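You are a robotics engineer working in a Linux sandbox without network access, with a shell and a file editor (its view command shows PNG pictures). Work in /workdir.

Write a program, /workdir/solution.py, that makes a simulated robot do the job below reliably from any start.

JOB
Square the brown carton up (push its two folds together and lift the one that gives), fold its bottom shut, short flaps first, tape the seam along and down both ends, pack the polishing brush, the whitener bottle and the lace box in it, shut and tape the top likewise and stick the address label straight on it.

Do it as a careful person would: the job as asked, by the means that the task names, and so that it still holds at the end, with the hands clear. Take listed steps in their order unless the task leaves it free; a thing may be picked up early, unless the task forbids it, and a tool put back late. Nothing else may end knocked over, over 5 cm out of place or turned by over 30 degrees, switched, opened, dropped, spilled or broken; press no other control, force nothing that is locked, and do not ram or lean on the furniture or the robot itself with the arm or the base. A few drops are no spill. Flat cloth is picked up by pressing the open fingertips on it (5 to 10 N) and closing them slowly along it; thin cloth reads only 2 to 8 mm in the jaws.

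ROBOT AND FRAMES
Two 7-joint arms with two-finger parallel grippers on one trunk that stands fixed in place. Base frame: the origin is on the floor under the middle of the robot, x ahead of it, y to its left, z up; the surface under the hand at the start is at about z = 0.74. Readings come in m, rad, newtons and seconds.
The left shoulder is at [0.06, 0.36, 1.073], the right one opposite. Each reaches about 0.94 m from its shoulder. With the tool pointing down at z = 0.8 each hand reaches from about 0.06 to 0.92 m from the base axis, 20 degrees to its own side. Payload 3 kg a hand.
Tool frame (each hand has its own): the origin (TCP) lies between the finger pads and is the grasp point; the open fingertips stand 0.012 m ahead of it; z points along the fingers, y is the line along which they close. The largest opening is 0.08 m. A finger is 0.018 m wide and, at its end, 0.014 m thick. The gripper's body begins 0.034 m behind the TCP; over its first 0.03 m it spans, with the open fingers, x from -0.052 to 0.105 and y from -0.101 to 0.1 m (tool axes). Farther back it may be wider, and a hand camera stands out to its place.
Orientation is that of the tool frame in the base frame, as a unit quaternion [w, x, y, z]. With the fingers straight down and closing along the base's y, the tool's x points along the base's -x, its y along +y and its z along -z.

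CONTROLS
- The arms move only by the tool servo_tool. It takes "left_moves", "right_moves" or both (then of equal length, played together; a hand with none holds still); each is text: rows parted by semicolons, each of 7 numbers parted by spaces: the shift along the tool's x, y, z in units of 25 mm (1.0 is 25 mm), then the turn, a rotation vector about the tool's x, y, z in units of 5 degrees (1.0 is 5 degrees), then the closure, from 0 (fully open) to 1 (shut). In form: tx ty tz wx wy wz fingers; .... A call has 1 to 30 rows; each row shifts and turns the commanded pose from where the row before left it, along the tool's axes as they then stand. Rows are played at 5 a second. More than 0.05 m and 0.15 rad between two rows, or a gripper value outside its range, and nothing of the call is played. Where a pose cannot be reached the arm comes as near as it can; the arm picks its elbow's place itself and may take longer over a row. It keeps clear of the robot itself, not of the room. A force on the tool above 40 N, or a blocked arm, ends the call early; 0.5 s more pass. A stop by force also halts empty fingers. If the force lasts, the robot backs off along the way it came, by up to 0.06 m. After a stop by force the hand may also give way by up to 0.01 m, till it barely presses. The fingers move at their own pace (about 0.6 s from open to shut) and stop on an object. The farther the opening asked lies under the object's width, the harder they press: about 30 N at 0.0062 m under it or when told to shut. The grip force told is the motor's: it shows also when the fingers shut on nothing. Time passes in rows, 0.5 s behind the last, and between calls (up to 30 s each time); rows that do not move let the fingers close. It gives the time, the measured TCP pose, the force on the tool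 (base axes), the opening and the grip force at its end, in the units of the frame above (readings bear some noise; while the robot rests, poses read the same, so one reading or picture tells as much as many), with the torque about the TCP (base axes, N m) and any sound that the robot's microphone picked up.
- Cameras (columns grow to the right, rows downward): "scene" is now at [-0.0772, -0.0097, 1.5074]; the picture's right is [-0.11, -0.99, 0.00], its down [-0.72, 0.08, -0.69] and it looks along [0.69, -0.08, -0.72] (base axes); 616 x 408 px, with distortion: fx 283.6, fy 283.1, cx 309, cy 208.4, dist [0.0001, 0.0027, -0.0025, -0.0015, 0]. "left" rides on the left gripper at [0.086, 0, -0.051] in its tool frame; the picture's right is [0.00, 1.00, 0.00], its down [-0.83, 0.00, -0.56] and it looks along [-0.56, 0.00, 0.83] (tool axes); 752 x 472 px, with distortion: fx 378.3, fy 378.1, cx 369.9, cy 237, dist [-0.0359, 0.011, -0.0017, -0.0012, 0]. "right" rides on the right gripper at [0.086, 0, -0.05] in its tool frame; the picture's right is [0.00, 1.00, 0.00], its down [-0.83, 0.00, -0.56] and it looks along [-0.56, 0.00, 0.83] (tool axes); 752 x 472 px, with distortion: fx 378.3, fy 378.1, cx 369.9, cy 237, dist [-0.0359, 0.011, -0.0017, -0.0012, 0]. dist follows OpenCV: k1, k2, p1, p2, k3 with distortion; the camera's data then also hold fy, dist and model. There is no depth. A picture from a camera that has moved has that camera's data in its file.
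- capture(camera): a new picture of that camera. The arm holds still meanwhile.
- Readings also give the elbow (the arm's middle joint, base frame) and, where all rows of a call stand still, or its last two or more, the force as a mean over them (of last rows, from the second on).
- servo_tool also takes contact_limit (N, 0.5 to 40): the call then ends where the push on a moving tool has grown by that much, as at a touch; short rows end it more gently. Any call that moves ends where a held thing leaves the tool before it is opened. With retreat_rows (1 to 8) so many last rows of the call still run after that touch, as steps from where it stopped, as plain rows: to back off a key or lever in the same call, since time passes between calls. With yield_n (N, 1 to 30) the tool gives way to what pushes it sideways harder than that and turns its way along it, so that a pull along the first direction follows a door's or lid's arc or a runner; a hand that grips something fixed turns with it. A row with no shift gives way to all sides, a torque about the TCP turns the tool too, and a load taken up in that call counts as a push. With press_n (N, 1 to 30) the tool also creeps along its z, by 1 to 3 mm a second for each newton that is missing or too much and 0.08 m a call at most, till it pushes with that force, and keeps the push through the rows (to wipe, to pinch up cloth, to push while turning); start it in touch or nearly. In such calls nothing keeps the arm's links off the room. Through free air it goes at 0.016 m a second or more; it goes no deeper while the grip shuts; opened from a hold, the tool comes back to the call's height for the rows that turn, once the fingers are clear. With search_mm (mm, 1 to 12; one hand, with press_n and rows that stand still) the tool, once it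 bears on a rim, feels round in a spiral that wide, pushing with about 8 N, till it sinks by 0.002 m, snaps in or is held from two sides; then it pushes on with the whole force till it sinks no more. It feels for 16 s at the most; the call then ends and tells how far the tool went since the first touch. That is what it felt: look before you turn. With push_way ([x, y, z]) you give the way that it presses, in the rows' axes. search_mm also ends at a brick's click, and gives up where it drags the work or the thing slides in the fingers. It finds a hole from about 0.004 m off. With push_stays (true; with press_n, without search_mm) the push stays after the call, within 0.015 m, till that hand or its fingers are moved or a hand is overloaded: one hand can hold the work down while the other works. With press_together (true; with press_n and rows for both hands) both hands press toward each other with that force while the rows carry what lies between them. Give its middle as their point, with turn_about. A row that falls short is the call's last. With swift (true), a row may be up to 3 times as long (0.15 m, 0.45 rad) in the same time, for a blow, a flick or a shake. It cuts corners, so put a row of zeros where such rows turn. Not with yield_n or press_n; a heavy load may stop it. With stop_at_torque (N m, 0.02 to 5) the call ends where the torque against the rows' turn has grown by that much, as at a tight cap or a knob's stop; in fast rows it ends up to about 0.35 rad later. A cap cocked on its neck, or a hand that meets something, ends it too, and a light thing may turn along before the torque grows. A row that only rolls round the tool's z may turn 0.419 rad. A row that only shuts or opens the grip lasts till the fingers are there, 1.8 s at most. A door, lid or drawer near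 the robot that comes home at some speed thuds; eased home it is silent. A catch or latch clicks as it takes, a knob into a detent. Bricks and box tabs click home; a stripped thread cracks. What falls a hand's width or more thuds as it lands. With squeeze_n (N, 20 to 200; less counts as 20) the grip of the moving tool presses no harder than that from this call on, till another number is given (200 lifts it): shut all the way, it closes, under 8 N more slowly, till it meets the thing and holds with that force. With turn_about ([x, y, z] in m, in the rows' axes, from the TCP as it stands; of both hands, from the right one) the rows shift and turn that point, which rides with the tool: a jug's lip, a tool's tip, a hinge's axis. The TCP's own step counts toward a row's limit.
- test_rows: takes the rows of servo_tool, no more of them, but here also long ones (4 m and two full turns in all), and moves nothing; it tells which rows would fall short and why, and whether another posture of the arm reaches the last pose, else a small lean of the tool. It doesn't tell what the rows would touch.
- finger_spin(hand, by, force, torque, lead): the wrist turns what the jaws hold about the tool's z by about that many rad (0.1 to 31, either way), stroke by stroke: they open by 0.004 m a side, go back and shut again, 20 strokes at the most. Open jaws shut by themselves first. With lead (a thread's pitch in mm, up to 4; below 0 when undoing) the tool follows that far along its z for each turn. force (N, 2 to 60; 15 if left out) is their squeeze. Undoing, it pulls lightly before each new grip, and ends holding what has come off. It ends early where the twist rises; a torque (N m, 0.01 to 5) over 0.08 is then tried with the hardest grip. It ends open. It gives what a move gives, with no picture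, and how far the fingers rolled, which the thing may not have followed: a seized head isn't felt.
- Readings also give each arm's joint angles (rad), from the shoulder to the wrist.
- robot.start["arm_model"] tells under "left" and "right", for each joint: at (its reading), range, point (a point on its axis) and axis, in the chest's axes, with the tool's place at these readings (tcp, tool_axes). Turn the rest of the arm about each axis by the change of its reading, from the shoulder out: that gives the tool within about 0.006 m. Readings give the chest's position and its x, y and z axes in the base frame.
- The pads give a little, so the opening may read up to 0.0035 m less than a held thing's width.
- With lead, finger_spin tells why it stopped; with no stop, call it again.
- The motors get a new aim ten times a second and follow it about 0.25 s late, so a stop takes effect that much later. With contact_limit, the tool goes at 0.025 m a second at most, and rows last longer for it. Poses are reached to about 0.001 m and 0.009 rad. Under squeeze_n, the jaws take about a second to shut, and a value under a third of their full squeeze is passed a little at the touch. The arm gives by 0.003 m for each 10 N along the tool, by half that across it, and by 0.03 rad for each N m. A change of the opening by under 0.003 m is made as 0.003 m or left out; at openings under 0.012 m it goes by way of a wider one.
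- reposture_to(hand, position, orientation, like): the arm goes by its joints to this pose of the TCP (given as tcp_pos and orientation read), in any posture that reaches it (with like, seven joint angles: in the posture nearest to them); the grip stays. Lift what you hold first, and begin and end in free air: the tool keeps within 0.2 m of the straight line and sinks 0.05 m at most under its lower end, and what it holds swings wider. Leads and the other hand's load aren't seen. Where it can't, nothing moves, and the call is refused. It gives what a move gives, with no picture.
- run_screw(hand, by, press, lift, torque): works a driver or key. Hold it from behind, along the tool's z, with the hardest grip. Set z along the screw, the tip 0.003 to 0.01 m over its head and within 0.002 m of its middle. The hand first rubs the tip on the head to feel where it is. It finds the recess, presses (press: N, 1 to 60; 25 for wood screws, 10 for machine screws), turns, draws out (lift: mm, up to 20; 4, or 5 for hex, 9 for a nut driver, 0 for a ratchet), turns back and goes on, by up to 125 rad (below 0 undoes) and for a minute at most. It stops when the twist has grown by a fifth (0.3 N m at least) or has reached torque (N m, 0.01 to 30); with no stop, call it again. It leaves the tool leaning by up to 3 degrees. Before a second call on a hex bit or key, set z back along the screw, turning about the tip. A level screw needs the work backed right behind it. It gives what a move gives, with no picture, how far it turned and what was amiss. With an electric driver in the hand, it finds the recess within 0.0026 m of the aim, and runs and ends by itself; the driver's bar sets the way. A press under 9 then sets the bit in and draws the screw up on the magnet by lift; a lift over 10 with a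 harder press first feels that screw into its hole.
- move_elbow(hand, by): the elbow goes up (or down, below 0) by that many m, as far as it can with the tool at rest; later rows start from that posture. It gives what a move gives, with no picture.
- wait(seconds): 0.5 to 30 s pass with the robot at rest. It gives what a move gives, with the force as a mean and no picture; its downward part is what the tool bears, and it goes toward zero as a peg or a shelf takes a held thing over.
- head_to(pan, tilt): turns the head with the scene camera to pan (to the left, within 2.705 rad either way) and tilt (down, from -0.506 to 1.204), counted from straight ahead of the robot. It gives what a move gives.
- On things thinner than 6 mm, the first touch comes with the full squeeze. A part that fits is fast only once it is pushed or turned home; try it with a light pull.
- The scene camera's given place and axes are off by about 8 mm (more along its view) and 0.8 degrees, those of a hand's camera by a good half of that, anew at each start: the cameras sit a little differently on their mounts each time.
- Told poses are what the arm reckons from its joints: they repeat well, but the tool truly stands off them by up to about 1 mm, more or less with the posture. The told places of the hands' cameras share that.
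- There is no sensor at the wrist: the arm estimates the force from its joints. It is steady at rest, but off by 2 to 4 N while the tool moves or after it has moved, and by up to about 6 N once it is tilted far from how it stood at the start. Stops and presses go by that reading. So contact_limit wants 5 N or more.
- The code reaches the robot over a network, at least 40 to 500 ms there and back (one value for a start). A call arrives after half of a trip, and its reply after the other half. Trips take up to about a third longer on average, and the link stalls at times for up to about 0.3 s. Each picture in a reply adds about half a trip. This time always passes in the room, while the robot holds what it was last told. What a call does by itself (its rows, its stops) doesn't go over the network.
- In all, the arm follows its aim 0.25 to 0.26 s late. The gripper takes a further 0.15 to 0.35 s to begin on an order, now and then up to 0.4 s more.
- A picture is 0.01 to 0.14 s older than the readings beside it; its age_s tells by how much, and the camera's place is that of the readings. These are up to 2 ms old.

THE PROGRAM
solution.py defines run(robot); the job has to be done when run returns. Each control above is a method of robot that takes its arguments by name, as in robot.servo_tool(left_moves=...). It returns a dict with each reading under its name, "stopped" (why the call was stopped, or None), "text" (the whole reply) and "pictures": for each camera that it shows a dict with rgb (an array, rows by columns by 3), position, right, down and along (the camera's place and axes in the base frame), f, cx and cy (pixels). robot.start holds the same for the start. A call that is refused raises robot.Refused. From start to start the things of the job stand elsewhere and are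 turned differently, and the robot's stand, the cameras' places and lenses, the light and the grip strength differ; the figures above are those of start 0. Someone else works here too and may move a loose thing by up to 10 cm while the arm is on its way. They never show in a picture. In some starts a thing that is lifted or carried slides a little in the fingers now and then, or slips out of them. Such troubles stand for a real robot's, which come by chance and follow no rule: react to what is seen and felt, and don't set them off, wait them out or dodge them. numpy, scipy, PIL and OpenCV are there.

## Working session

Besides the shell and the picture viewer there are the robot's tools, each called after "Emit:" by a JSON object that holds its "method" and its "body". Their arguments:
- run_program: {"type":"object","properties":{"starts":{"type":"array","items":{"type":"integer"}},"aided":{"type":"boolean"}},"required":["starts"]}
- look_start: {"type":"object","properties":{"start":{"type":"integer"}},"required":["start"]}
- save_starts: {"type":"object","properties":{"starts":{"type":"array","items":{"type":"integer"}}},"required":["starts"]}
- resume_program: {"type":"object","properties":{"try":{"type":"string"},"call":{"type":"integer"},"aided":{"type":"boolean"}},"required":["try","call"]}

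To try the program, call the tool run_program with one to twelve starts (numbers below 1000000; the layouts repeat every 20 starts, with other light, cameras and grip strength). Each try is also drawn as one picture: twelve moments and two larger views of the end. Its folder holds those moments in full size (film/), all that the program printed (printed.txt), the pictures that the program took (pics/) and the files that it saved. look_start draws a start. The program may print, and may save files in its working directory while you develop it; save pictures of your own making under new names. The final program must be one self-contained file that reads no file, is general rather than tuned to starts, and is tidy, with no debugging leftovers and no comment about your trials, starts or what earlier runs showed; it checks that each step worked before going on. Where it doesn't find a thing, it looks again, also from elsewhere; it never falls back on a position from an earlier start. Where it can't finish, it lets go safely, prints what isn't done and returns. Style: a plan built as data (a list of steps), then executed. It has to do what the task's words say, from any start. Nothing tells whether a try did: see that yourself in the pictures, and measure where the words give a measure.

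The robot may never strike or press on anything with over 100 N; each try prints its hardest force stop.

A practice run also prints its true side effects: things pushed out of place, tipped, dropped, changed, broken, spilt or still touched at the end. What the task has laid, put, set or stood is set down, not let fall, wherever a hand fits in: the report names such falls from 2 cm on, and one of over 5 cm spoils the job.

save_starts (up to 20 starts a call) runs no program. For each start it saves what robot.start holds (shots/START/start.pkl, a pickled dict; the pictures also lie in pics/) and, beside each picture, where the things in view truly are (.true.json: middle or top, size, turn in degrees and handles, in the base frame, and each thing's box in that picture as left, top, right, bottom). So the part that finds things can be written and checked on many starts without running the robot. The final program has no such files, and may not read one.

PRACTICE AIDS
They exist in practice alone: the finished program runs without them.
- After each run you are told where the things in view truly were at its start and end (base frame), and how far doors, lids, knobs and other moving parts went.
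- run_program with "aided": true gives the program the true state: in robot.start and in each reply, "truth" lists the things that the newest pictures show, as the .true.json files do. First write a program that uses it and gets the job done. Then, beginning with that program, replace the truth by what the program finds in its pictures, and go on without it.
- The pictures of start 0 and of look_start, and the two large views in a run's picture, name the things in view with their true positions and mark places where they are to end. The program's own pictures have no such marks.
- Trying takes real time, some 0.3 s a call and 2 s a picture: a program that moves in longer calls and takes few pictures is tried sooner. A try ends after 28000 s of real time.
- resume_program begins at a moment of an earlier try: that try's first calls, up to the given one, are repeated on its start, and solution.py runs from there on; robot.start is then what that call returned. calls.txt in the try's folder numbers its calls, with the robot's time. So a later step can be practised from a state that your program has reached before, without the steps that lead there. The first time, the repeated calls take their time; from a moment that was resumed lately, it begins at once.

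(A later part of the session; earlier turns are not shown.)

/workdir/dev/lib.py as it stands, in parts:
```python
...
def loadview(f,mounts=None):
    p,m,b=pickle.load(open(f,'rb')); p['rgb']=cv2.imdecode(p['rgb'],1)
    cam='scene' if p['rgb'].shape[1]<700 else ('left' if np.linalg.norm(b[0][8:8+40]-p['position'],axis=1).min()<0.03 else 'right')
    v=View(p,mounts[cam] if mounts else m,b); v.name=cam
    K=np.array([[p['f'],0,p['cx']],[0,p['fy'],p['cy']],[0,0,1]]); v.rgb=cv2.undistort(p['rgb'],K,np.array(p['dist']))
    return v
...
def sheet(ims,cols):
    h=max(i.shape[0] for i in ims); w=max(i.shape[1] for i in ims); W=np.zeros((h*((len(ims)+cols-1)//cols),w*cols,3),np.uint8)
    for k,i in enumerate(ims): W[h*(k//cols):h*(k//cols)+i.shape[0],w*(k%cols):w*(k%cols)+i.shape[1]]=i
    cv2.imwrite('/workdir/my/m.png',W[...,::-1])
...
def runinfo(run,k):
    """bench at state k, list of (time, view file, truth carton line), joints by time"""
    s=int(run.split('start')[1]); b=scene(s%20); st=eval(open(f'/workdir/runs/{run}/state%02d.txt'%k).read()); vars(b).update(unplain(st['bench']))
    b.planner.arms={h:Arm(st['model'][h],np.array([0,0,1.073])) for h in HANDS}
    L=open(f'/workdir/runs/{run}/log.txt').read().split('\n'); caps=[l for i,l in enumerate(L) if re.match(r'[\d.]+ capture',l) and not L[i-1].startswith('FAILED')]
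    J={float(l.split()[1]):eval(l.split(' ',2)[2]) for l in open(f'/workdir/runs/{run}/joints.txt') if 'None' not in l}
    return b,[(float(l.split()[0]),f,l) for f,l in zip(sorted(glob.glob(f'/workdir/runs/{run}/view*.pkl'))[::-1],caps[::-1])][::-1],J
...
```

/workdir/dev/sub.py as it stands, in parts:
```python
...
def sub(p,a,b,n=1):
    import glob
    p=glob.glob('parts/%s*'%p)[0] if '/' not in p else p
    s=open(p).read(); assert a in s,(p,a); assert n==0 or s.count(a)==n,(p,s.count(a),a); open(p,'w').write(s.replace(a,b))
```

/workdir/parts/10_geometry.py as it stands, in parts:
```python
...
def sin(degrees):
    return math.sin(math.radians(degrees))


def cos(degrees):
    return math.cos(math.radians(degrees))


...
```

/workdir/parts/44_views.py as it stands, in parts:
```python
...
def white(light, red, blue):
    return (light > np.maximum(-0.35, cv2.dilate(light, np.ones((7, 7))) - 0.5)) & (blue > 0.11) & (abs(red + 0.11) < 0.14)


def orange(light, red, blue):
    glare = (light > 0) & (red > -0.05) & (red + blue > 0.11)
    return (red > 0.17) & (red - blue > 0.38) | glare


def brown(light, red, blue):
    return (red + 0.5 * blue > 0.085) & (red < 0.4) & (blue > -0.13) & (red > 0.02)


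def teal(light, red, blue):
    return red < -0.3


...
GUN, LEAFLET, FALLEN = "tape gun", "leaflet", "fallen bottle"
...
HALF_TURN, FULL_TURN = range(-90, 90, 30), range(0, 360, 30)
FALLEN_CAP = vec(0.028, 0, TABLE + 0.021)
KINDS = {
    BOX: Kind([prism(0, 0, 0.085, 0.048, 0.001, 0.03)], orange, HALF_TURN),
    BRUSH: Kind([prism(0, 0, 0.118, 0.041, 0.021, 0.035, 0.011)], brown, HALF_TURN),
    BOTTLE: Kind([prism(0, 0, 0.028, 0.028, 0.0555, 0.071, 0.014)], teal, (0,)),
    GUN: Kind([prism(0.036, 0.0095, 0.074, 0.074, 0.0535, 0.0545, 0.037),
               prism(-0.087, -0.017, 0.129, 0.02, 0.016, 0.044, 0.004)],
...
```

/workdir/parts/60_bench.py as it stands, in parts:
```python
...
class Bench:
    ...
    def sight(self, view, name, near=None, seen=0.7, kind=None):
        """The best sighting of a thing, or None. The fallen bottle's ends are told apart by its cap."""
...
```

```bash
cd /workdir && cat parts/74_shut* parts/76_pack* parts/78_label* parts/80_plan*
```

```text
def folding_plan(bench, carton, ways, each):
    return bench.choose(for_both(ways, carton), [carton.body()], each=each // 3, close=[carton.block()])


def fold_short_flaps(bench):
    hands, carton = bench.hands, bench.carton
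    if max(carton.flaps[::2]) > FOLDED:
        return
    tracks = bench.begin(folding_plan(bench, carton, short_flap_ways, THOROUGH))
    bench.expect(*(carton._replace(flaps=(carton.flaps[0], a, carton.flaps[2], b)) for a in (98, 78) for b in (98, 78)))
    hands.play(tracks, 1, 2, step=0.025)
    hands.play(tracks, 2, 7, step=0.01)
    hands.play(tracks, 7, 9, step=0.004)
    hands.wait(8)
    if max(hands.pose(hand).p[2] - hands.aim[hand].p[2] for hand in HANDS) > 0.005:
        raise Trouble("something is in the way of a short flap")
    hands.play(tracks, 9, step=0.025)
    if min(bench.locate().flaps[1::2]) < 80:
        raise Trouble("the short flaps do not stay down")


def fold_long_flaps(bench):
    hands, carton = bench.hands, bench.carton
    if min(carton.flaps[::2]) > FOLDED:
        return
    tracks = bench.begin(folding_plan(bench, carton, long_flap_ways, THOROUGH))
    bench.expect(*(carton._replace(flaps=(angle, 90, angle, 90)) for angle in (48, 38, 58, 25)))
    hands.play(tracks, 1, 3, step=0.02)
    hands.play(tracks, 3, 8, step=0.008)
    hands.wait(5)
    hands.play(tracks, 8, step=0.02)
    if min(bench.locate().flaps[::2]) <= FOLDED:
        raise Trouble("the long flaps do not stay folded")


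def tape_plan(bench, carton, each, to_beat=0):
    """The merit, the gun's way, and the other hand's ways to hold the carton ahead of the gun and behind it."""
    shut, blocks = carton._replace(flaps=SHUT), bench.blocks(GUN)
    pickings = bench.pickings(GUN, "right", carton)
    guns = [choice for grip in GRIPS[GUN] if any(picking.way.note is grip for picking in pickings)
            for choice in bench.planner.rate("right", tape_ways(shut, grip), blocks, [shut.block()], load_of(GUN, grip), each)]
    holds, best = {}, (to_beat, None)
    for gun in varied(sorted(guns, key=lambda choice: -choice.merit), 8):
        way, (centres, radii) = gun.way.side, gun.balls
        rated = [(gun.merit, gun)]
        for phase, ways in ((slice(HANDOVER + 1), holding_ways), (slice(RESUME, None), steadying_ways)):
            if min(merit for merit, _ in rated) > best[0]:
                if (way, ways) not in holds:
                    holds[way, ways] = bench.planner.rate("left", ways(shut, way), blocks, [shut.block()], each=each // 8 + 1)
                rated.append(beside(holds[way, ways], centres[phase], radii))
        merits, choices = zip(*rated)
        if min(merits) > best[0]:
            best = min(merits), choices
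    return best if best[1] else (0, None)


def shutting_merit(bench, carton, to_beat, each=20):
    merit = tape_plan(bench, carton, each, to_beat)[0]
    for ways in (short_flap_ways, long_flap_ways):
        if merit > to_beat and min(carton.flaps[::2]) <= FOLDED:
            merit = min(merit, folding_plan(bench, carton, ways, each)[0])
    return merit


def work_places(bench):
    """Free places for the standing carton, those first that mostly suit both arms: ahead and aslant."""
    places = [bench.carton._replace(x=bench.edge + x, y=y, yaw=bench.carton.yaw + wrap(yaw - bench.carton.yaw, 180), shear=90)
              for x in np.arange(0.11, 0.32, 0.03) for y in np.arange(-0.36, 0.05, 0.04) for yaw in range(0, 180, 10)]
    places.sort(key=lambda c: math.hypot(c.x - 0.5, c.y + 0.18) + 0.003 * abs(wrap(c.yaw - 25, 180)))
    return (c for c in places if c.overhang(bench.edge) < 0.01 and c.room(bench.blocks()) > 0.02)


def carrying_plan(bench, place, each):
    """The carton is drawn by its short flaps while they stand, by one alone once it cannot shear, else by two corners."""
    carton = bench.carton
    steps = 2 + round(math.dist(carton[1:3], place[1:3]) / 0.06 + abs(place.yaw - carton.yaw) / 20)
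    path = [carton, *glide(carton, place, steps)]
    if min(c.room(bench.blocks()) for c in path[1:]) < 0.012:
        return 0, None
    if max(carton.flaps) > 15:
        return bench.choose(for_both(caging_ways, path), each=each)
    ways = for_both(pinching_ways, path)
    if carton.stance == UPRIGHT:
        return bench.choose_either(ways["left"], bulk=[carton.body()], each=each)
    return bench.choose(ways, bulk=[carton.body()], each=each)


def make_room(merit_of, wanted, bench):
    """Brings the standing carton to where the arms can do the coming work on it."""
    def rate(place, to_beat):
        merit = merit_of(bench, place, to_beat)
        return min(merit, 2 * carrying_plan(bench, place, 4)[0]) if merit > to_beat else 0

    for enough in (wanted, 0.3, 0.2, 0.1):
        here = merit_of(bench, bench.carton, 0, THOROUGH)
        if here > enough:
            return
        merit, place = best_of(work_places(bench), rate)
        if merit > here:
            carry(bench, carrying_plan(bench, place, THOROUGH), place)
        elif here > 0.1:
            return
        elif not give_way(bench):
            break
    raise Trouble("there is no place to work on the carton")


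def press_down(bench, choice):
    """The left hand comes down on the carton's top while the right one stays where it is."""
    hands = bench.hands
    hands.grip({"left": choice.way.poses[0].gap})
    hover, near, *down = bench.take_up((choice.merit, {"left": choice}), busy="right")["left"]
    hands.move("left", near, step=0.02)
    hands.move("left", *down, shifted(down[-1], -0.01 * Z), step=0.005, hold=1)
    if not -0.0085 < hands.pose("left").p[2] - down[-1].p[2] < 0.006:
        raise Trouble("the left hand does not rest on shut flaps")
    return hover


def roll_on_wall(hands, poses, grip, inward):
    """Leads the roller against a wall till the wrist feels the push or the gun gives in the fingers, then along the wall."""
    lever = cross(poses[0].R @ grip.axes.T @ (ROLLER - grip.point), -inward)
    hands.move("right", shifted(poses[0], -0.021 * inward), step=0.004, hold=1)
    free, gap = hands.torque("right"), hands.gap("right")
    for depth in np.arange(-0.015, 0.013, 0.002):
        hands.move("right", shifted(poses[0], depth * inward), step=0.003, hold=1)
        if (hands.torque("right") - free) @ lever > WALL_PUSH * lever @ lever or hands.gap("right") > gap + 0.0005:
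            break
    hands.move("right", *(shifted(pose, depth * inward) for pose in poses[1:]), step=0.005, hold=1)


def tape_seam(bench):
    hands, carton = bench.hands, bench.carton
    if carton.shut and tape_is_whole(bench):
        return
    merit, choices = tape_plan(bench, carton, THOROUGH)
    if not choices:
        raise Trouble("the tape gun cannot be led over the carton")
    gun, ahead, behind = choices
    grip, travel = gun.way.note, gun.way.side * carton.along
    take(bench, "right", GUN, [c for c in bench.pickings(GUN, "right", carton) if c.way.note is grip], FIRM)
    tracks = bench.take_up((merit, {"right": gun}))
    bench.recheck()
    hover = press_down(bench, ahead)
    bench.expect(carton._replace(shear=90, flaps=SHUT))
    hands.play(tracks, 1, 2, step=0.02)
    roll_on_wall(hands, tracks["right"][2:4], grip, travel)
    longer = hands.feel_down("right", tracks["right"][4], 0.016, 0.02) - TOP_GIVE
    tracks = {"right": [shifted(pose, -longer * pose.R @ grip.axes.T @ X) for pose in tracks["right"]]}
    hands.play(tracks, 4, HANDOVER + 1, step=0.008, swing=0.05)
    hands.move("left", hover, step=0.02)
    hands.park(bench.everything(), busy="right")
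    hands.play(tracks, HANDOVER + 1, RESUME + 1, step=0.008, swing=0.05)
    hover = press_down(bench, behind)
    hands.play(tracks, RESUME + 1, -5, step=0.008, swing=0.05)
    roll_on_wall(hands, tracks["right"][-5:-2], grip, -travel)
    hands.play(tracks, -2, step=0.02)
    hands.move("left", hover, step=0.02)
    put_back(bench, "right")
    if not (bench.locate().shut and tape_is_whole(bench)):
        raise Trouble("the tape does not hold the seam")


def tape_is_whole(bench):
    """Looks with a hand's camera whether the tape runs along each half of the seam and down its end."""
    carton = bench.carton
    for way in (1, -1):
        rated = bench.choose_either(inspecting_ways(carton, way), bulk=[carton.block()])
        view = bench.view(*bench.take_up(rated))
        seam = [carton.at(way * along, 0, CARD) for along in np.arange(0, 0.115, 0.01)]
        wall = [carton.at(way * (LENGTH / 2 + CARD), 0, -down) for down in np.arange(0.01, 0.045, 0.008)]
        points = np.array(seam + wall)
        bare = view.shows(points) & (view.sample(cv2.dilate(view.redness, np.ones((5, 5))), view.project(points)) < 0.22)
        if bare.sum() > 1:
            return False
    return True


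def return_gun(bench):
    """Brings the tape gun back to where it lay before it slipped."""
    if GUN in bench.homes and np.linalg.norm((posed(ROLLER, bench.things[GUN]) - posed(ROLLER, bench.homes[GUN]))) > 0.02:
        take(bench, "right", GUN, bench.pickings(GUN, "right", bench.carton), FIRM)
        put_back(bench, "right")


def turning_plan(bench, carton, each):
    """The merit and the choices for rolling the carton over between the hands, where it stands."""
    best = (0, None)
    for wall, hand in itertools.product(range(4), HANDS):
        out = heading(carton.yaw + 90 * wall)
        thick, radius = (WIDTH, 0.17) if wall % 2 else (LENGTH, 0.145)
        swept = upright_block(carton.middle, bearing(out), thick, 2 * radius, 0.99 - radius, 0.99 + radius)
        if out[1] * (1 if hand == "left" else -1) > -0.3 and clearance(points_of(swept), 0.0, bench.blocks()) > 0.005:
            ways = {hand: rolling_ways(carton, out), OTHER[hand]: backing_ways(carton, -out)}
            best = max(best, bench.choose(ways, bulk=[carton.block(), swept], each=each), key=lambda rated: rated[0])
    return best


def turning_merit(bench, carton, to_beat, each=20):
    return 1 if carton.stance == UPRIGHT else turning_plan(bench, carton, each // 2)[0]


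def turn_over(bench):
    hands, carton = bench.hands, bench.carton
    if carton.stance == UPRIGHT:
        return
    tracks = bench.begin(turning_plan(bench, carton, THOROUGH))
    lengthwise = abs((tracks["left"][1].p - tracks["right"][1].p) @ carton.along) > WIDTH
    bench.expect(Carton(UPRIGHT, carton.x, carton.y, carton.yaw + 180 * lengthwise))
    hands.play(tracks, 1, 2, step=0.02)
    hands.play(tracks, 2, 3, step=0.004, hold=2)
    hands.play(tracks, 3, 5, step=0.015, hold=1)
    hands.play(tracks, 5, 11, swing=0.11)
    hands.play(tracks, 11, 12, step=0.02)
    hands.play(tracks, 12, 13, step=0.004, hold=1)
    hands.play(tracks, 13, 14, step=0.005)
    hands.play(tracks, 14, step=0.02)
    if bench.locate().stance != UPRIGHT:
        raise Trouble("the carton was not turned over")


def way_to_free(bench, name, hand, carton):
    """The move after which a hand can pick up a thing that is hemmed in, or None."""
    return way_aside(bench, name, carton, lambda by: all(bench.pickings(name, hand, carton, by - short * unit(by))
                                                         for short in (0, 0.014)))


def stowing_plan(bench, carton, name, each):
    """The merit and the choice of the hand that is best placed to put a thing in. Later things are likely to come free."""
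    plans, pose, block = [(0, None)], bench.things[name], carton.block()
    later = any(other in bench.things for other in GOODS[:GOODS.index(name)])
    for hand in HANDS:
        merit, choices = bench.choose({hand: stowing_ways(carton, name)}, each=each, close=[lowered(block, 0.008)])
        if merit and not bench.pickings(name, hand, carton):
            slid = pose + 0.06 * heading(bearing(carton.middle - pose))
            merit = min(merit, 0.91, bench.choose({hand: fetching_ways(slid, GRIPS[name])}, without=bench.things, each=6)[0])
            merit = merit if merit and (later or way_to_free(bench, name, hand, carton)) else 0
        plans.append((merit, choices))
    return max(plans, key=lambda plan: plan[0])


def packing_merit(bench, carton, to_beat, each=20):
    merit = shutting_merit(bench, carton, to_beat, each)
    for name in GOODS:
        if merit > to_beat and name in bench.things:
            merit = min(merit, stowing_plan(bench, carton, name, each // 2)[0])
    return merit


def pack(name, bench):
    hands = bench.hands
    if name not in bench.things:
        return
    choices = stowing_plan(bench, bench.carton, name, THOROUGH)[1]
    if not choices:
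        raise Trouble(f"no hand can bring the {name} into the carton")
    hand, = choices
    for _ in range(3):
        move = not bench.pickings(name, hand, bench.carton) and way_to_free(bench, name, hand, bench.carton)
        if move:
            move()
    take(bench, hand, name, bench.pickings(name, hand, bench.carton), GENTLE)
    tracks = bench.begin((1, choices))
    hands.play(tracks, 1, 5, step=0.008, swing=0.05)
    hands.play(tracks, 5, -3, step=0.003, swing=0.03, contact_limit=12)
    hands.play(tracks, -3, -2, step=0.0015, hold=1, contact_limit=8)
    if hands.gap(hand) < 0.02 or hands.pose(hand).p[2] > tracks[hand][-3].p[2] + 0.012:
        raise Trouble(f"the {name} did not reach the carton's floor")
    hands.grip({hand: tracks[hand][-1].gap}, squeeze_n=FIRM)
    del bench.held[hand]
    hands.load[hand] = NO_LOAD
    hands.play(tracks, -2, step=0.012)
    bench.locate()


def labelling_plan(bench, carton, each):
    """The merit, the hand, and the side of its camera with which the label can be both peeled off and laid on."""
    pose, best = bench.things[LABEL], (0, None, None)
    for hand, camera in itertools.product(HANDS, (1, -1)):
        merit = bench.choose({hand: peeling_ways(pose, camera)}, [*blocks_of(LABEL, pose), carton.block()], [LABEL], each)[0]
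        if merit > best[0]:
            merit = min(merit, bench.choose({hand: laying_ways(carton, camera)}, [carton.block()], each=each)[0])
            best = max(best, (merit, hand, camera), key=lambda plan: plan[0])
    return best


def labelling_merit(bench, carton, to_beat, each=20):
    return labelling_plan(bench, carton, each)[0] if LABEL in bench.things else 1


def peel_label(bench):
    if LABEL not in bench.things:
        return
    hands, pose = bench.hands, bench.things[LABEL]
    _, hand, camera = labelling_plan(bench, bench.carton, THOROUGH)
    if not hand:
        raise Trouble("no hand can bring the label to the carton")
    feeder = blocks_of(LABEL, pose)
    tracks = bench.begin(bench.choose({hand: peeling_ways(pose, camera)}, [*feeder, bench.carton.block()], [LABEL], THOROUGH))
    hands.play(tracks, 1, 2, step=0.015)
    hands.play(tracks, 2, 4, step=0.005, hold=1)
    hands.play(tracks, 4, 5, hold=5, squeeze_n=FIRM)
    if not 0.0001 < hands.gap(hand) < 0.002:
        raise Trouble(f"the {hand} hand missed the label's tab")
    hands.play(tracks, 5, 6, step=0.005)
    hands.play(tracks, 6, step=0.012, hold=1)
    if hands.gap(hand) < 0.0001:
        raise Trouble("the label slipped from the fingers")
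    del bench.things[LABEL]
    bench.fixed += feeder
    bench.held[hand], hands.load[hand] = (LABEL, camera, pose), LABEL_LOAD


def lay_label(bench):
    hands = bench.hands
    for hand, (_, camera, _) in list(bench.held.items()):
        tracks = bench.begin(bench.choose({hand: laying_ways(bench.carton, camera)}, [bench.carton.block()], each=THOROUGH))
        hands.play(tracks, 1, 2, step=0.008)
        hands.play(tracks, 2, 6, step=0.004, hold=2)
        hands.play(tracks, 6, 7, hold=3)
        del bench.held[hand]
        hands.load[hand] = NO_LOAD
        hands.play(tracks, 7, 8, step=0.004, hold=2)
        hands.play(tracks, 8, step=0.015)
    label_on_top(bench)


def label_on_top(bench):
    """The pose of the label where it lies flat on the carton."""
    carton = bench.locate()
    view = bench.view()
    top = shape_of(view, [view.project(np.array([carton.at(x * 0.13, y * 0.095, CARD) for x, y in ((1, 1), (1, -1), (-1, -1), (-1, 1))]))])
    up = RIM[carton.stance] + CARD - TABLE
    kind = Kind([prism(0, 0, LABEL_LENGTH, 0.076, up, up + 0.0005)], white, (carton.yaw,))
    for seen in sightings(view, kind, top & (view.arm_depth > 2)):
        if seen.match > 0.78:
            return seen.pose
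    raise Trouble("the label does not lie flat on the carton")


def press_label(bench):
    hands, pose = bench.hands, label_on_top(bench)
    rated = bench.choose_either(dabbing_ways(bench.carton, pose), bulk=[bench.carton.block()], each=THOROUGH)
    (hand, poses), = bench.begin(rated).items()
    height = hands.feel_down(hand, poses[1], 0.008, 0.012)
    dabs = [shifted(dab, (height + up) * Z) for dab in poses[1:-1] for up in (0.008, -0.006, -0.006, -0.006, 0.008)]
    hands.move(hand, *dabs[1:], step=0.005)
    hands.move(hand, poses[-1], step=0.02)
    if abs(wrap(label_on_top(bench)[2] - bench.carton.yaw, 180)) > 6:
        print("The label sits askew.")


# ---------------------------------------------------------------- the plan

ROOMY, WORKABLE, TRIES = 0.8, 0.2, 7

PLAN = [
    ("find the things", [survey]),
    ("square the carton up", [slide_clear, open_carton, stand_up, true_up]),
    ("fold the bottom shut", [partial(need, GUN), partial(make_room, shutting_merit, ROOMY), fold_short_flaps, fold_long_flaps]),
    ("tape the bottom", [partial(need, GUN), partial(make_room, shutting_merit, WORKABLE), tape_seam]),
    ("turn the carton over", [partial(make_room, turning_merit, ROOMY), turn_over]),
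    ("pack the lace box", [partial(need, BOX), partial(make_room, packing_merit, ROOMY), partial(pack, BOX)]),
    ("pack the polishing brush", [partial(need, BRUSH), partial(make_room, packing_merit, WORKABLE), partial(pack, BRUSH)]),
    ("pack the whitener bottle", [partial(need, BOTTLE), partial(make_room, packing_merit, WORKABLE), partial(pack, BOTTLE)]),
    ("fold the top shut", [partial(make_room, shutting_merit, WORKABLE), fold_short_flaps, fold_long_flaps]),
    ("tape the top", [partial(need, GUN), partial(make_room, shutting_merit, WORKABLE), tape_seam]),
    ("lay the label on", [partial(need, LABEL), partial(make_room, labelling_merit, 2 * WORKABLE), peel_label, lay_label]),
    ("press the label down", [press_label]),
    ("put the tape gun back", [partial(need, GUN), return_gun]),
]


def let_go(bench):
    """After a mishap: draws the hands back, sets down what they hold and looks at everything anew."""
    hands = bench.hands
    stopped_at = {hand: hands.pose(hand).p for hand in HANDS}
    hands.back_out(bench.held)
    hands.wait(1)
    bench.rated = {}
    for hand, (name, _, pose) in list(bench.held.items()):
        if hands.gap(hand) < (0.0001 if name == LABEL else 0.01):
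            print(f"The {name} has slipped out of the {hand} hand.")
            del bench.held[hand]
            bench.lost[name], hands.load[hand] = stopped_at[hand], NO_LOAD
            if name == GUN:
                bench.homes.setdefault(name, pose)
        elif name != LABEL:
            put_back(bench, hand)
    if bench.carton:
        bench.locate()
        for name in list(bench.lost):
            find_again(bench, name)
    for _ in range(3):
        if FALLEN in bench.things:
            stand_bottle_up(bench)


def carry_out(bench, text, acts):
    """Does one step of the plan, letting go and beginning it again after a mishap. Tells whether it is done."""
    bench.planner.shunned = {h: [] for h in HANDS}
    for attempt in range(TRIES + 1):
        try:
            if attempt:
                let_go(bench)
            if attempt < TRIES:
                for act in acts:
                    bench.hands.trail = []
                    act(bench)
                return True
        except (Trouble, bench.robot.Refused) as trouble:
            print(f"Trouble while trying to {text}: {trouble}")
    return False


def run(robot):
    bench = Bench(robot)
    for done, (text, acts) in enumerate(PLAN):
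        if not carry_out(bench, text, acts):
            print("Not done: " + "; ".join(text for text, _ in PLAN[done:]))
            return
    print("The carton is packed, taped and labelled.")
```

```bash
cd /workdir && cat dev/run.py mk.py make.sh dev/sub.py; cat dev/lib.py | head -120; ls runs | tail -8; ls dev | tr '\n' ' '; nproc
```

```text
# ---- development harness
import pickle,base64,time,traceback,json
np.set_printoptions(precision=3,suppress=True,linewidth=200)
class Proxy:
    def __init__(s,r): s.r=r; s.start=r.start; s.Refused=r.Refused; s.T={}; s.q={}; s.log=open('log.txt','w'); s.ql=open('joints.txt','w'); s.t=r.start.get('time_s',0)
    def __getattr__(s,n):
        f=getattr(s.r,n)
        def g(**k):
            try: o=f(**k)
            except s.Refused as e: print('REFUSED',n,{a:np.round(b,3) if isinstance(b,list) else b for a,b in k.items()},'from',s.q.get(k.get('hand')),e,file=s.log,flush=True); raise
            s.q={h:o.get(h+'_joint angles',s.q.get(h)) for h in HANDS}
            if 'like' in k and np.abs(np.array(k['like'])-s.q[k['hand']]).max()>0.05: print('OTHER POSTURE',np.round(k['like'],2),s.q[k['hand']],file=s.log)
            s.t=o.get('time_s',s.t)
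            if n!='capture': print(n,s.t,s.q,file=s.ql,flush=True)
            if o.get('truth'): s.T={t['name']:t for t in o['truth']}
            extra=[l for l in o['text'].split('\n') if l and not l.startswith(("left","right","chest","head","time_s","truth","stops so far"))]
            print('%.1f'%s.t,n,{a:(b.count(';')+1 if isinstance(b,str) and 'moves' in a else b) for a,b in k.items() if a not in('position','orientation','like')},*('%s p%s F%s g%.1f/%.0f'%(h[0],o.get(h+'_tcp_pos'),o.get(h+'_contact_force'),1000*o.get(h+'_finger_gap',0),o.get(h+'_grasp_force',0)) for h in HANDS if n!='capture'),str(extra)[:300] if n!='capture' else brief(s.T),file=s.log,flush=True)
            return o
        return g
def brief(T):
    c=T.get("brown carton",{})
    return '%s %s/%s '%(c.get('centre'),c.get('yaw'),c.get('tilt'))+" ".join("".join(w[0] for w in n.split()[2:]).upper()+"=%.0f"%t["now"] for n,t in T.items() if ("flap" in n and abs(t["now"])>2) or "left wall" in n)
def goods(T): return ' '.join('%s %s/%s/%s'%(n.split()[-1],t.get('centre'),t.get('yaw'),t.get('tilt',0)) for n,t in T.items() if n.split()[-1] in('box','brush','bottle','gun'))
def cs(c): return c and '%s %.4f %.4f yaw %.1f sh %.1f fl %s'%(c.stance,c.x,c.y,c.yaw,c.shear,np.round(c.flaps))
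def plain(v):
    if isinstance(v,tuple) and hasattr(v,'_fields'): return ('NT',type(v).__name__,[plain(x) for x in v])
    if isinstance(v,np.ndarray): return ('A',v.tolist())
    if isinstance(v,dict): return {k:plain(x) for k,x in v.items()}
    if isinstance(v,list): return [plain(x) for x in v]
    if isinstance(v,tuple): return ('T',[plain(x) for x in v])
    if isinstance(v,np.generic): return v.item()
    return v
def unplain(v):
    if isinstance(v,tuple): return globals()[v[1]](*map(unplain,v[2])) if v[0]=='NT' else np.array(v[1]) if v[0]=='A' else tuple(map(unplain,v[1]))
    if isinstance(v,dict): return {k:unplain(x) for k,x in v.items()}
    if isinstance(v,list): return [unplain(x) for x in v]
    return v
def save(b,k):
    st={a:v for a,v in vars(b).items() if a not in('robot','hands','planner','rated','found_again')}
    open('state%02d.txt'%k,'w').write(repr(dict(t=b.robot.t,bench=plain(st),aim=plain(b.hands.aim),load=plain(b.hands.load),model=b.robot.start['arm_model'])))
def restore(robot,S):
    robot.start['arm_model']=S['model']
    if 'left_tcp_pos' not in robot.start or 'chest position' not in robot.start: robot.start.update(robot.wait(seconds=0.5))
    b=Bench(robot); vars(b).update(unplain(S["bench"])); b.hands.aim=unplain(S['aim'])
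    b.hands.load={h:(np.array(l[0]).reshape(-1,3),np.array(l[1])) for h,l in unplain(S['load']).items()}
    return b
_View=View.__init__
def _view(self,picture,mount,balls,n=[0]):
    _View(self,picture,mount,balls); n[0]+=1
    pickle.dump(({k:(cv2.imencode('.png',v)[1] if k=='rgb' else v) for k,v in picture.items()},mount.copy(),balls),open('view%03d.pkl'%n[0],'wb'))
View.__init__=_view
def name_of(act): return act.__name__ if hasattr(act,'__name__') else act.func.__name__
def run(robot):
    robot=Proxy(robot)
    b=restore(robot,STATE) if STATE else Bench(robot)
    def logged(k,act):
        def g(b):
            t0,c0=time.time(),time.process_time()
            print('##',k,name_of(act),file=robot.log,flush=True)
            try: act(b)
            except Exception as e:
                msg=('FAILED',k,name_of(act),'t=%.0f'%robot.t,repr(e)[:200],[f'{f.name}:{f.lineno}' for f in traceback.extract_tb(e.__traceback__)][1:6])
                print(*msg); print(*msg,file=robot.log,flush=True); robot.capture(camera='scene'); raise
            finally: print('#=',k,name_of(act),'t=%.0f real %.0f cpu %.0f'%(robot.t,time.time()-t0,time.process_time()-c0),cs(b.carton),'|',brief(robot.T),goods(robot.T) if name_of(act)=='pack' else '',file=robot.log,flush=True)
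        return g
    for k,(text,acts) in list(enumerate(PLAN))[FIRST:LAST]:
        acts=[logged(k,a) for a in acts]
        try: ok=carry_out(b,text,acts) if RETRY else ([a(b) for a in acts],True)[1]
        except Exception as e: ok=False; print(repr(e)[:200],[f'{f.name}:{f.lineno}' for f in traceback.extract_tb(e.__traceback__)][-3:])
        if not ok: print('GAVE UP at',k,text); return
        save(b,k+1)
    print('ALL DONE',cs(b.carton),'|',brief(robot.T))
#!/usr/bin/env python3
# mk.py [from RUN] FIRST LAST [retry] [extra.py] : development solution.py
import sys,glob,re,py_compile,os
os.chdir('/workdir'); a=sys.argv[1:]; state='None'
if a[0]=='from':
    run=glob.glob('runs/%s*'%a[1])[0]; a=a[2:]
    state=open(glob.glob(run+'/**/state%02d.txt'%int(a[0]),recursive=True)[0]).read(); t=eval(state)['t']
    L=[l for l in open(run+'/calls.txt') if re.search(r'(?<![\d.])%s(?!\d)'%re.escape('%.1f'%t),l[:40])]
    print(run,t,[l[:60] for l in L])
src=''.join(open(f).read() for f in sorted(glob.glob('parts/[0-8]*.py')))+open('dev/run.py').read()
src+='\nFIRST,LAST,RETRY=%s,%s,%s\nSTATE=%s\n'%(a[0],a[1],'retry' in a,state)
for x in a[2:]:
    if x.endswith('.py'): src+=open(x).read()
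open('solution.py','w').write(src); py_compile.compile('solution.py',doraise=True)
#!/bin/sh
# usage: make.sh extra...   concatenates parts and extras into solution.py
cd /workdir && cat parts/[0-8]*.py "$@" > solution.py && python3 -m py_compile solution.py
import os; os.chdir('/workdir')
def sub(p,a,b,n=1):
    import glob
    p=glob.glob('parts/%s*'%p)[0] if '/' not in p else p
    s=open(p).read(); assert a in s,(p,a); assert n==0 or s.count(a)==n,(p,s.count(a),a); open(p,'w').write(s.replace(a,b))
import pickle,json,glob,sys,time
exec(''.join(open(f).read() for f in sorted(glob.glob('/workdir/parts/[0-8]*.py'))))
np.set_printoptions(precision=3,suppress=True,linewidth=220)
_r=open('/workdir/dev/run.py').read()
exec(_r[_r.index('def cs('):_r.index('def save(')])
def truth(s):
    T={}
    for f in glob.glob(f'/workdir/shots/{s%20}/pics/*.true.json'):
        for t in json.load(open(f))['things']: T[t['name'].replace('red ','')]=t
    return T
def loadview(f,mounts=None):
    p,m,b=pickle.load(open(f,'rb')); p['rgb']=cv2.imdecode(p['rgb'],1)
    cam='scene' if p['rgb'].shape[1]<700 else ('left' if np.linalg.norm(b[0][8:8+40]-p['position'],axis=1).min()<0.03 else 'right')
    v=View(p,mounts[cam] if mounts else m,b); v.name=cam
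    K=np.array([[p['f'],0,p['cx']],[0,p['fy'],p['cy']],[0,0,1]]); v.rgb=cv2.undistort(p['rgb'],K,np.array(p['dist']))
    return v
def state(run,k): return unplain(eval(open(glob.glob(f'/workdir/runs/{run}*/state%02d.txt'%k)[0]).read())['bench'])
def up(v,z): return cv2.resize(v.rgb,None,fx=z,fy=z,interpolation=cv2.INTER_CUBIC)
def px(q,z): return ((q+.5)*z-.5).round().astype(np.int32)
def draw(v,im,c,z,col=(0,255,0)):
    for q in v.project(edge_pieces(v,c)[0](c)): cv2.line(im,tuple(px(q[0],z)),tuple(px(q[-1],z)),col)
def sheet(ims,cols):
    h=max(i.shape[0] for i in ims); w=max(i.shape[1] for i in ims); W=np.zeros((h*((len(ims)+cols-1)//cols),w*cols,3),np.uint8)
    for k,i in enumerate(ims): W[h*(k//cols):h*(k//cols)+i.shape[0],w*(k%cols):w*(k%cols)+i.shape[1]]=i
    cv2.imwrite('/workdir/my/m.png',W[...,::-1])
class Fake:
    def __init__(s,d): s.start=d
def scene(s):
    b=Bench(Fake(pickle.load(open(f'/workdir/shots/{s}/start.pkl','rb')))); vars(b).update(unplain(pickle.load(open('/workdir/my/scenes.pkl','rb'))[s])); return b
import re
def runinfo(run,k):
    """bench at state k, list of (time, view file, truth carton line), joints by time"""
    s=int(run.split('start')[1]); b=scene(s%20); st=eval(open(f'/workdir/runs/{run}/state%02d.txt'%k).read()); vars(b).update(unplain(st['bench']))
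    b.planner.arms={h:Arm(st['model'][h],np.array([0,0,1.073])) for h in HANDS}
    L=open(f'/workdir/runs/{run}/log.txt').read().split('\n'); caps=[l for i,l in enumerate(L) if re.match(r'[\d.]+ capture',l) and not L[i-1].startswith('FAILED')]
    J={float(l.split()[1]):eval(l.split(' ',2)[2]) for l in open(f'/workdir/runs/{run}/joints.txt') if 'None' not in l}
    return b,[(float(l.split()[0]),f,l) for f,l in zip(sorted(glob.glob(f'/workdir/runs/{run}/view*.pkl'))[::-1],caps[::-1])][::-1],J
def true_carton(l,like):
    m=re.search(r"\} \[(.*?)\] (\S+)/90",l)
    if not m: return None
    t=np.array(eval(m[1])); ty=float(m[2]); c=min((t[:2]+s*heading(ty+90)[:2]*0.0868 for s in(1,-1)),key=lambda c:math.dist(c,like[1:3]))
    return like._replace(stance=UPRIGHT if t[2]<0.83 else BOTTOM_UP,x=c[0],y=c[1],yaw=like.yaw+wrap(ty-like.yaw,180))
072_start39
072_start40
072_start43
072_start46
072_start48
073_start27
074_start27
075_start27
aid.py base0.py base1.py bg.sh c1.py crops.py ctx.py draw3.py dry.py e46.py e47.py e50.py e57.py e62.py e63.py err.py exp.py exp021.py f1.py f10.py f11.py f12.py f13.py f14.py f15.py f16.py f17.py f2.py f20.py f21.py f22.py f23.py f24.py f25.py f26.py f27.py f28.py f29.py f3.py f30.py f31.py f32.py f33.py f34.py f35.py f36.py f37.py f38.py f4.py f40.py f41.py f42.py f43.py f5.py f6.py f7.py f8.py f9.py kin.py last.sh lg.py lib.py look.py mont.py old_ways.py ortho.py p1.py p2.py p3.py p4.py p5.py p6.py p7.py par.sh pic.py run.py scenes.py sub.py t1.py t2.py t3.py t4.py t5.py t6.py t7.py t_kin.py tapes.py trace.py x.py x40.py x_cap.py z.py zoom.py 2
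```

```bash
cd /workdir && cat dev/x40.py; cat dev/dry.py; cat dev/bg.sh; ls runs/075_start27 | tr '\n' ' ' | cut -c1-1500
```

```text
# drops each of the goods on its side once, to try the recovery; looks into the carton after each packing
_take=take; DROPPED=set()
def take(bench,hand,name,pickings,squeeze):
    _take(bench,hand,name,pickings,squeeze)
    if name in GOODS and name not in DROPPED:
        DROPPED.add(name); H=bench.hands; p=H.aim[hand]
        axis=p.R[:,1] if name==BOTTLE else p.R[:,0]
        for sg in (1,-1):
            q=Pose(p.p,turn(axis,sg*(52 if name==BOTTLE else 72))@p.R,0.0)
            if name==BOTTLE and q.R[2,0]<0: continue
            try: H.rehearse({hand:[p,q]}); break
            except Trouble: pass
        H.move(hand,q); H.shift(hand,-0.015*Z); H.grip({hand:0.08}); H.wait(1); H.move(hand,p); H.grip({hand:0.0},hold=5)
        raise Trouble('dropped on purpose')
_pack=pack
def pack2(name,bench):
    _pack(name,bench)
    v=bench.look_down(bench.carton.middle,0); print('INSIDE',name,cs(bench.carton),goods(bench.robot.T),file=bench.robot.log)
pack2.__name__='pack'
for _,acts in PLAN:
    for i,a in enumerate(acts):
        if getattr(a,'func',None) is _pack: acts[i]=partial(pack2,*a.args)
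# dry.py layouts... : the whole plan with kinematics only
exec(open('/workdir/dev/lib.py').read())
import os,io,contextlib
class Refused(Exception): pass
def dry(s,first=1,last=12,b=None):
    b=b or scene(s); H=b.hands; b.robot.Refused=Refused; b.robot.log=open(os.devnull,'w'); out=[]
    Q={h:H.parkings(h)[0] for h in HANDS}
    def fk(h): _,_,p,R=b.planner.arms[h].forward(Q[h][None]); return Pose(p[0],R[0],H.aim[h].gap)
    H.pose=fk; H.posture=lambda h:Q[h]; H.wait=lambda t:None; H.force=lambda h:np.zeros(3)
    for h in HANDS: H.aim[h]=fk(h)._replace(gap=OPEN)
    def gap(h):
        if H.aim[h].gap>0: return H.aim[h].gap
        if h in b.held: return 0.0003 if b.held[h][0]==LABEL else b.held[h][1].width
        p=H.aim[h].p
        for n,t in b.things.items():
            if n==LABEL:
                if math.dist(p[:2],t[:2])<0.06 and p[2]<1.01 and abs(H.aim[h].R[2,2])<0.8: return 0.0003
            elif math.dist(p[:2],t[:2])<(0.06 if n==GUN else 0.02) and p[2]<0.82: return GRIPS[n][0].width
        return 0.003
    H.gap=gap
    def follow(tracks,step=0.04,swing=0.13,hold=0,**o):
        for goals in zip(*tracks.values()):
            legs={h:(H.aim[h],g,Rotation.from_matrix(H.aim[h].R.T@g.R).as_rotvec()) for h,g in zip(tracks,goals)}
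            n=max(math.ceil(max(np.linalg.norm(g.p-a.p)/0.03,np.linalg.norm(w)/0.13,0.5)) for a,g,w in legs.values())
            for k in np.arange(1,n+1)/n:
                H.trail.append(dict(H.aim))
                for h,(a,g,w) in legs.items():
                    P=Pose(a.p+(g.p-a.p)*k,a.R@Rotation.from_rotvec(w*k).as_matrix(),g.gap)
                    q,miss=b.planner.arms[h].solve(Q[h][None],P.p[None],P.R[None],4)
                    if miss[0]>0.003: H.fail({h:Q[h]},h+' out of reach')
                    Q[h]=q[0]; H.aim[h]=P
                room=min(H.rooms(h,Q[h][None],Q[OTHER[h]],[]).min() for h in HANDS)
                if room<-0.015: H.fail({h:Q[h] for h in tracks},'meets the robot %.3f'%room)
        return False
    def swing(h,end,pose=None): Q[h]=end; H.aim[h]=(pose or fk(h))._replace(gap=H.aim[h].gap); return True
    H.follow=follow; H.swing=swing; H.feel_down=lambda h,pose,a,bl:(follow({h:[pose]}),0.006*(abs(pose.R[2,2])<0.8))[1]
    def locate(): H.park(b.everything()); b.maybe=[b.carton]; return b.carton
    b.locate=locate; b.recheck=lambda:None; b.view=lambda c='scene':None
    b.sight=lambda v,n,near=None,seen=0:Sighting(b.things[n].copy(),None,None,1,1)
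    tu=b.take_up
    def take_up(rated,busy=None): out.append('%.1f'%rated[0]); return tu(rated,busy)
    b.take_up=take_up
    g=globals()
    def check_tape(bench):
        for way in (1,-1): bench.take_up(bench.choose_either(inspecting_ways(bench.carton,way),bulk=[bench.carton.block()]))
    def press_down(bench,choice):
        H.grip({'left':choice.way.poses[0].gap}); hover,*down=bench.take_up((choice.merit,{'left':choice}),busy='right')['left']; H.move('left',*down); return hover
    g.setdefault('_slide_free',slide_aside); H.rehearse=lambda t:None; H.torque=lambda h:np.zeros(3)
    def slide(bench,rated):
        P=next(iter(rated[1].values())).way.poses; g['_slide_free'](bench,rated); name=min((n for n in GOODS if n in b.things),key=lambda n:math.dist(b.things[n][:2],P[1].p[:2]))
        b.things[name]=b.things[name]+(P[2].p-P[1].p)*(1,1,0); out.append('slid')
    g.update(check_tape=check_tape,press_down=press_down,slide_aside=slide,label_on_top=lambda bench:vec(*bench.locate().at(0,-0.041,0)[:2],bench.carton.yaw))
    t00=time.process_time(); ok=True
    for k,(text,acts) in list(enumerate(PLAN))[first:last]:
        def wrapd(act):
            def f(b):
                c=b.carton; t0=time.process_time(); act(b); name=getattr(act,'__name__',None) or act.func.__name__
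                if name in('make_room','slide_clear') and c is not b.carton: out.append('@(%.2f %.2f %.0f)'%(b.carton.x,b.carton.y,wrap(b.carton.yaw,180)))
                if time.process_time()-t0>15: out.append('%ds'%(time.process_time()-t0))
            return f
        out.append('|%d'%k); buf=io.StringIO()
        with contextlib.redirect_stdout(buf): ok=carry_out(b,text,[wrapd(a) for a in acts])
        if buf.getvalue(): out.append(str([l.split(': ',1)[-1][:44] for l in buf.getvalue().strip().split('\n')][:3]))
        if not ok: break
        pickle.dump(plain({a:v for a,v in vars(b).items() if a in('mounts','table','fixed','carton','maybe','things','held','homes')}),open(f'/workdir/my/dry{s}_{k+1}.pkl','wb'))
    # the weakest merit of each step only
    line=[];low=None
    for w in out:
        if w[0].isdigit() and w[-1]!='s': low=min(low or 9,float(w))
        else:
            if w[0]=='|' and low is not None: line.append('%.1f'%low); low=None
            line.append(w)
    print(s,'OK' if ok else 'FAIL','%ds'%(time.process_time()-t00),' '.join(line).replace('| ','|'),low,flush=True)
def dried(s,k):
    b=scene(s); vars(b).update(unplain(pickle.load(open(f'/workdir/my/dry{s}_{k}.pkl','rb')))); return b
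if __name__=='__main__':
    for s in sys.argv[1:]:
        s,_,k=s.partition(':')
        dry(int(s),int(k),b=dried(int(s),int(k))) if k else dry(int(s))
#!/bin/bash
# bg.sh script args... : two at a time, output in my/bg.txt
export OMP_NUM_THREADS=1 OPENBLAS_NUM_THREADS=1; f=$1; shift; : > /workdir/my/bg.txt
printf '%s\n' ${@:-$(seq 0 19)} | xargs -P2 -I{} sh -c "timeout 900 python3 $f {} >> /workdir/my/bg.txt 2>&1 || echo {} TIMEOUT/CRASH >> /workdir/my/bg.txt"; sort -s -n -k1,1 /workdir/my/bg.txt
calls.txt film film.png joints.txt log.txt pics printed.txt solution.py state08.txt state09.txt view001.pkl view002.pkl view003.pkl view004.pkl view005.pkl view006.pkl view007.pkl view008.pkl view009.pkl view010.pkl view011.pkl view012.pkl view013.pkl view014.pkl view015.pkl view016.pkl view017.pkl view018.pkl view019.pkl view020.pkl view021.pkl view022.pkl view023.pkl view024.pkl view025.pkl view026.pkl view027.pkl view028.pkl view029.pkl view030.pkl 
```

```bash
cd /workdir
grep -n -E "capture|FAILED|##" runs/075_start27/log.txt | cut -c1-150 | head -70; cat > dev/f44.py <<'E'
exec(open('/workdir/dev/lib.py').read())
b,caps,J=runinfo('075_start27',8)
def fallen(rings): return KINDS[FALLEN]._replace(parts=[np.array([(x, r * cos(a), FALLEN_CAP[2] + r * sin(a)) for a in FULL_TURN for x, r in rings])])
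K=[fallen(r) for r in (((-0.0355, 0.02), (0.008, 0.02), (0.0355, 0.014)),((-0.0355,.0205),(0.015,.0205),(0.0355,.014)),((-0.0355,.02),(0.02,.02),(0.0355,.014)))]
b.things={}
for t,f,l in caps:
    v=loadview(f)
    if v.name=='scene': continue
    out=[]
    for k in K:
        s=b.sight(v,FALLEN,seen=0.3,kind=k)
        out.append(s and '%s m%.2f'%(s.pose,s.match))
    print(t,f[-7:-4],v.name,out)
E
python3 dev/f44.py
```

```text
1:## 7 need
3:## 7 make_room
5:## 7 pack
10:986.0 capture {'camera': 'scene'} [0.389, -0.148, 0.792] 50.0/90 RBF=90 FBF=90 BBF=90
11:986.0 capture {'camera': 'right'} [0.389, -0.148, 0.792] 50.0/90 RBF=90 BBF=90 LBF=95
23:FAILED 7 pack t=1007 Trouble('dropped on purpose') ['pack2:2518', 'pack:2263', 'take:2515']
24:1007.3 capture {'camera': 'scene'} [0.389, -0.148, 0.792] 50.0/90 RBF=90 BBF=90 LBF=95
31:1014.4 capture {'camera': 'scene'} [0.389, -0.148, 0.792] 50.0/90 
32:1014.4 capture {'camera': 'scene'} [0.389, -0.148, 0.792] 50.0/90 
35:1018.6 capture {'camera': 'left'} [0.389, -0.148, 0.792] 50.0/90 RBF=90 FBF=90 BBF=90
41:1031.8 capture {'camera': 'scene'} [0.389, -0.148, 0.792] 50.0/90 RBF=90 FBF=90 BBF=90 LBF=95
42:1031.8 capture {'camera': 'left'} [0.389, -0.148, 0.792] 50.0/90 RBF=90 BBF=90 LBF=95 LW=88
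63:1065.2 capture {'camera': 'scene'} [0.389, -0.148, 0.792] 50.0/90 RBF=90 BBF=90 LBF=95 LW=88
64:1065.2 capture {'camera': 'left'} [0.389, -0.148, 0.792] 50.0/90 RBF=90 BBF=90 LBF=95 LW=88
72:1078.4 capture {'camera': 'scene'} [0.389, -0.148, 0.792] 50.0/90 
78:1087.1 capture {'camera': 'scene'} [0.389, -0.148, 0.792] 50.0/90 RBF=90 BBF=90 LBF=95 LW=88
79:1087.1 capture {'camera': 'left'} [0.389, -0.148, 0.792] 50.0/90 RBF=90 BBF=90 LBF=95 LW=88
86:1097.8 capture {'camera': 'scene'} [0.389, -0.148, 0.792] 50.0/90 
95:1108.9 capture {'camera': 'scene'} [0.389, -0.148, 0.792] 50.0/90 RBF=90 BBF=90 LBF=95 LW=88
96:1108.9 capture {'camera': 'left'} [0.389, -0.148, 0.792] 50.0/90 RBF=90 BBF=90 LBF=95 LW=88
104:1121.4 capture {'camera': 'scene'} [0.389, -0.148, 0.792] 50.0/90 
110:1129.3 capture {'camera': 'scene'} [0.389, -0.148, 0.792] 50.0/90 RBF=90 BBF=90 LBF=95 LW=88
111:1129.3 capture {'camera': 'left'} [0.389, -0.148, 0.792] 50.0/90 RBF=90 BBF=90 LBF=95 LW=88
116:1139.0 capture {'camera': 'scene'} [0.389, -0.148, 0.792] 50.0/90 
126:1150.0 capture {'camera': 'scene'} [0.389, -0.148, 0.792] 50.0/90 RBF=90 BBF=90 LBF=95 LW=88
127:1150.0 capture {'camera': 'left'} [0.389, -0.148, 0.792] 50.0/90 RBF=90 BBF=90 LBF=95 LW=88
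142:## 7 need
144:## 7 make_room
146:## 7 pack
152:1193.8 capture {'camera': 'scene'} [0.389, -0.148, 0.792] 50.0/90 RBF=90 BBF=90 LBF=95 LW=88
153:1193.8 capture {'camera': 'right'} [0.389, -0.148, 0.792] 50.0/90 RBF=90 BBF=90 LBF=95 LW=88
165:1214.9 capture {'camera': 'scene'} [0.389, -0.148, 0.792] 50.0/90 LW=88 BBF=90 LBF=95 RBF=90
173:1236.1 capture {'camera': 'scene'} [0.389, -0.147, 0.792] 50.0/90 
175:1239.1 capture {'camera': 'right'} [0.389, -0.147, 0.792] 50.0/90 LW=88 BBF=90 RBF=90 LBF=95
178:## 8 make_room
180:## 8 fold_short_flaps
190:1254.9 capture {'camera': 'scene'} [0.389, -0.147, 0.792] 50.0/90 LW=88 LBF=95 RBF=90 BBF=90 FBF=90
202:1288.1 capture {'camera': 'scene'} [0.389, -0.147, 0.792] 50.0/90 
204:## 8 fold_long_flaps
210:1301.8 capture {'camera': 'scene'} [0.389, -0.147, 0.792] 50.0/90 LTF=94 RTF=94 BBF=90 FBF=90 LW=88 LBF=95
218:1324.5 capture {'camera': 'scene'} [0.389, -0.148, 0.792] 50.0/90 
986.0 002 right ['[ 0.591  0.011 90.566] m0.78', '[ 0.591  0.011 92.704] m0.79', '[ 0.592  0.008 97.516] m0.78']
1018.6 005 left ['[ 0.579  0.01  92.598] m0.99', '[ 0.579  0.01  93.353] m0.99', '[ 0.578  0.01  94.274] m0.97']
1031.8 007 left ['[ 0.58   0.017 91.975] m0.90', '[ 0.579  0.017 91.64 ] m0.91', '[ 0.58   0.017 92.021] m0.89']
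1065.2 009 left ['[  0.457   0.013 146.244] m0.87', '[  0.456   0.012 135.064] m0.89', '[  0.455   0.013 137.646] m0.95']
1087.1 012 left ['[  0.455   0.013 136.832] m0.95', '[  0.455   0.013 137.01 ] m0.97', '[  0.455   0.012 137.586] m0.95']
1108.9 015 left ['[  0.456   0.012 128.076] m0.88', '[  0.456   0.012 134.749] m0.90', '[  0.456   0.012 135.184] m0.90']
1129.3 018 left ['[  0.455   0.014 136.584] m0.94', '[  0.455   0.013 136.429] m0.97', '[  0.456   0.014 135.965] m0.95']
1150.0 021 left ['[  0.455   0.013 135.944] m0.94', '[  0.455   0.013 136.133] m0.97', '[  0.455   0.012 136.871] m0.94']
1193.8 023 right ['[   0.443   -0.002 -131.557] m0.86', '[   0.443   -0.    -133.122] m0.89', '[   0.444    0.001 -134.016] m0.89']
1239.1 026 right [None, None, None]
```

```bash
cd /workdir && python3 - <<'E'
exec(open('dev/sub.py').read())
sub('44',"((-0.0355, 0.02), (0.008, 0.02), (0.0355, 0.014))","((-0.0355, 0.0205), (0.015, 0.0205), (0.0355, 0.014))")
E
grep -n -B1 INSIDE runs/07[345]_start27/log.txt | cut -c1-330; cat > dev/f45.py <<'E'
exec(open('/workdir/dev/lib.py').read())
ims=[]
for run in ('073_start27','074_start27','075_start27'):
    L=open(f'runs/{run}/log.txt').read().split('\n')
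    ts=[float(L[i-1].split()[0]) for i,l in enumerate(L) if l.startswith('INSIDE')]
    k=max(int(f[-6:-4]) for f in glob.glob(f'runs/{run}/state*.txt')) if glob.glob(f'runs/{run}/state*.txt') else None
    if k is None: continue
    b,caps,J=runinfo(run,k)
    for t,f,l in caps:
        if t in ts:
            v=loadview(f); print(run,t,f,v.name)
            if v.name=='scene': continue
            m=np.zeros_like(v.rgb); col=np.moveaxis(v.colour,2,0)
            m[orange(*col)]=(255,128,0); m[brown(*col)]=(150,80,80); m[teal(*col)]=(0,200,200); m[white(*col)]=255
            ims+=[v.rgb,m]
sheet(ims,2)
E
python3 dev/f45.py
```

```text
runs/074_start27/log.txt-98-867.8 capture {'camera': 'right'} [0.388, -0.141, 0.792] 48.0/90 LW=88 BBF=90 LBF=95 RBF=91
runs/074_start27/log.txt:99:INSIDE lace box upright 0.4563 -0.1996 yaw -131.4 sh 90.1 fl [ 0. -3.  1. -0.] brush [0.479, 0.145, 0.759]/65.0/0 bottle [0.591, -0.014, 0.775]/-87.0/0 box [0.443, -0.16, 0.762]/139.0/7
--
runs/074_start27/log.txt-172-976.4 capture {'camera': 'right'} [0.387, -0.151, 0.792] 50.0/90 LW=88 BBF=90 LBF=90 RBF=90
runs/074_start27/log.txt:173:INSIDE polishing brush upright 0.4579 -0.2068 yaw -129.1 sh 90.2 fl [ 1. -2. -1. -0.] brush [0.45, -0.227, 0.765]/-41.0/174 bottle [0.591, -0.014, 0.775]/-87.0/0 box [0.447, -0.163, 0.762]/139.0/6
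--
runs/075_start27/log.txt-175-1239.1 capture {'camera': 'right'} [0.389, -0.147, 0.792] 50.0/90 LW=88 BBF=90 RBF=90 LBF=95
runs/075_start27/log.txt:176:INSIDE whitener bottle upright 0.4608 -0.2027 yaw -128.8 sh 90.4 fl [ 1. -2. -2. -0.] brush [0.371, 0.206, 0.759]/47.0/180 bottle [0.507, -0.219, 0.779]/107.0/0 box [0.44, -0.157, 0.761]/141.0/6
074_start27 867.8 /workdir/runs/074_start27/view014.pkl right
074_start27 976.4 /workdir/runs/074_start27/view028.pkl right
075_start27 1239.1 /workdir/runs/075_start27/view026.pkl right
```

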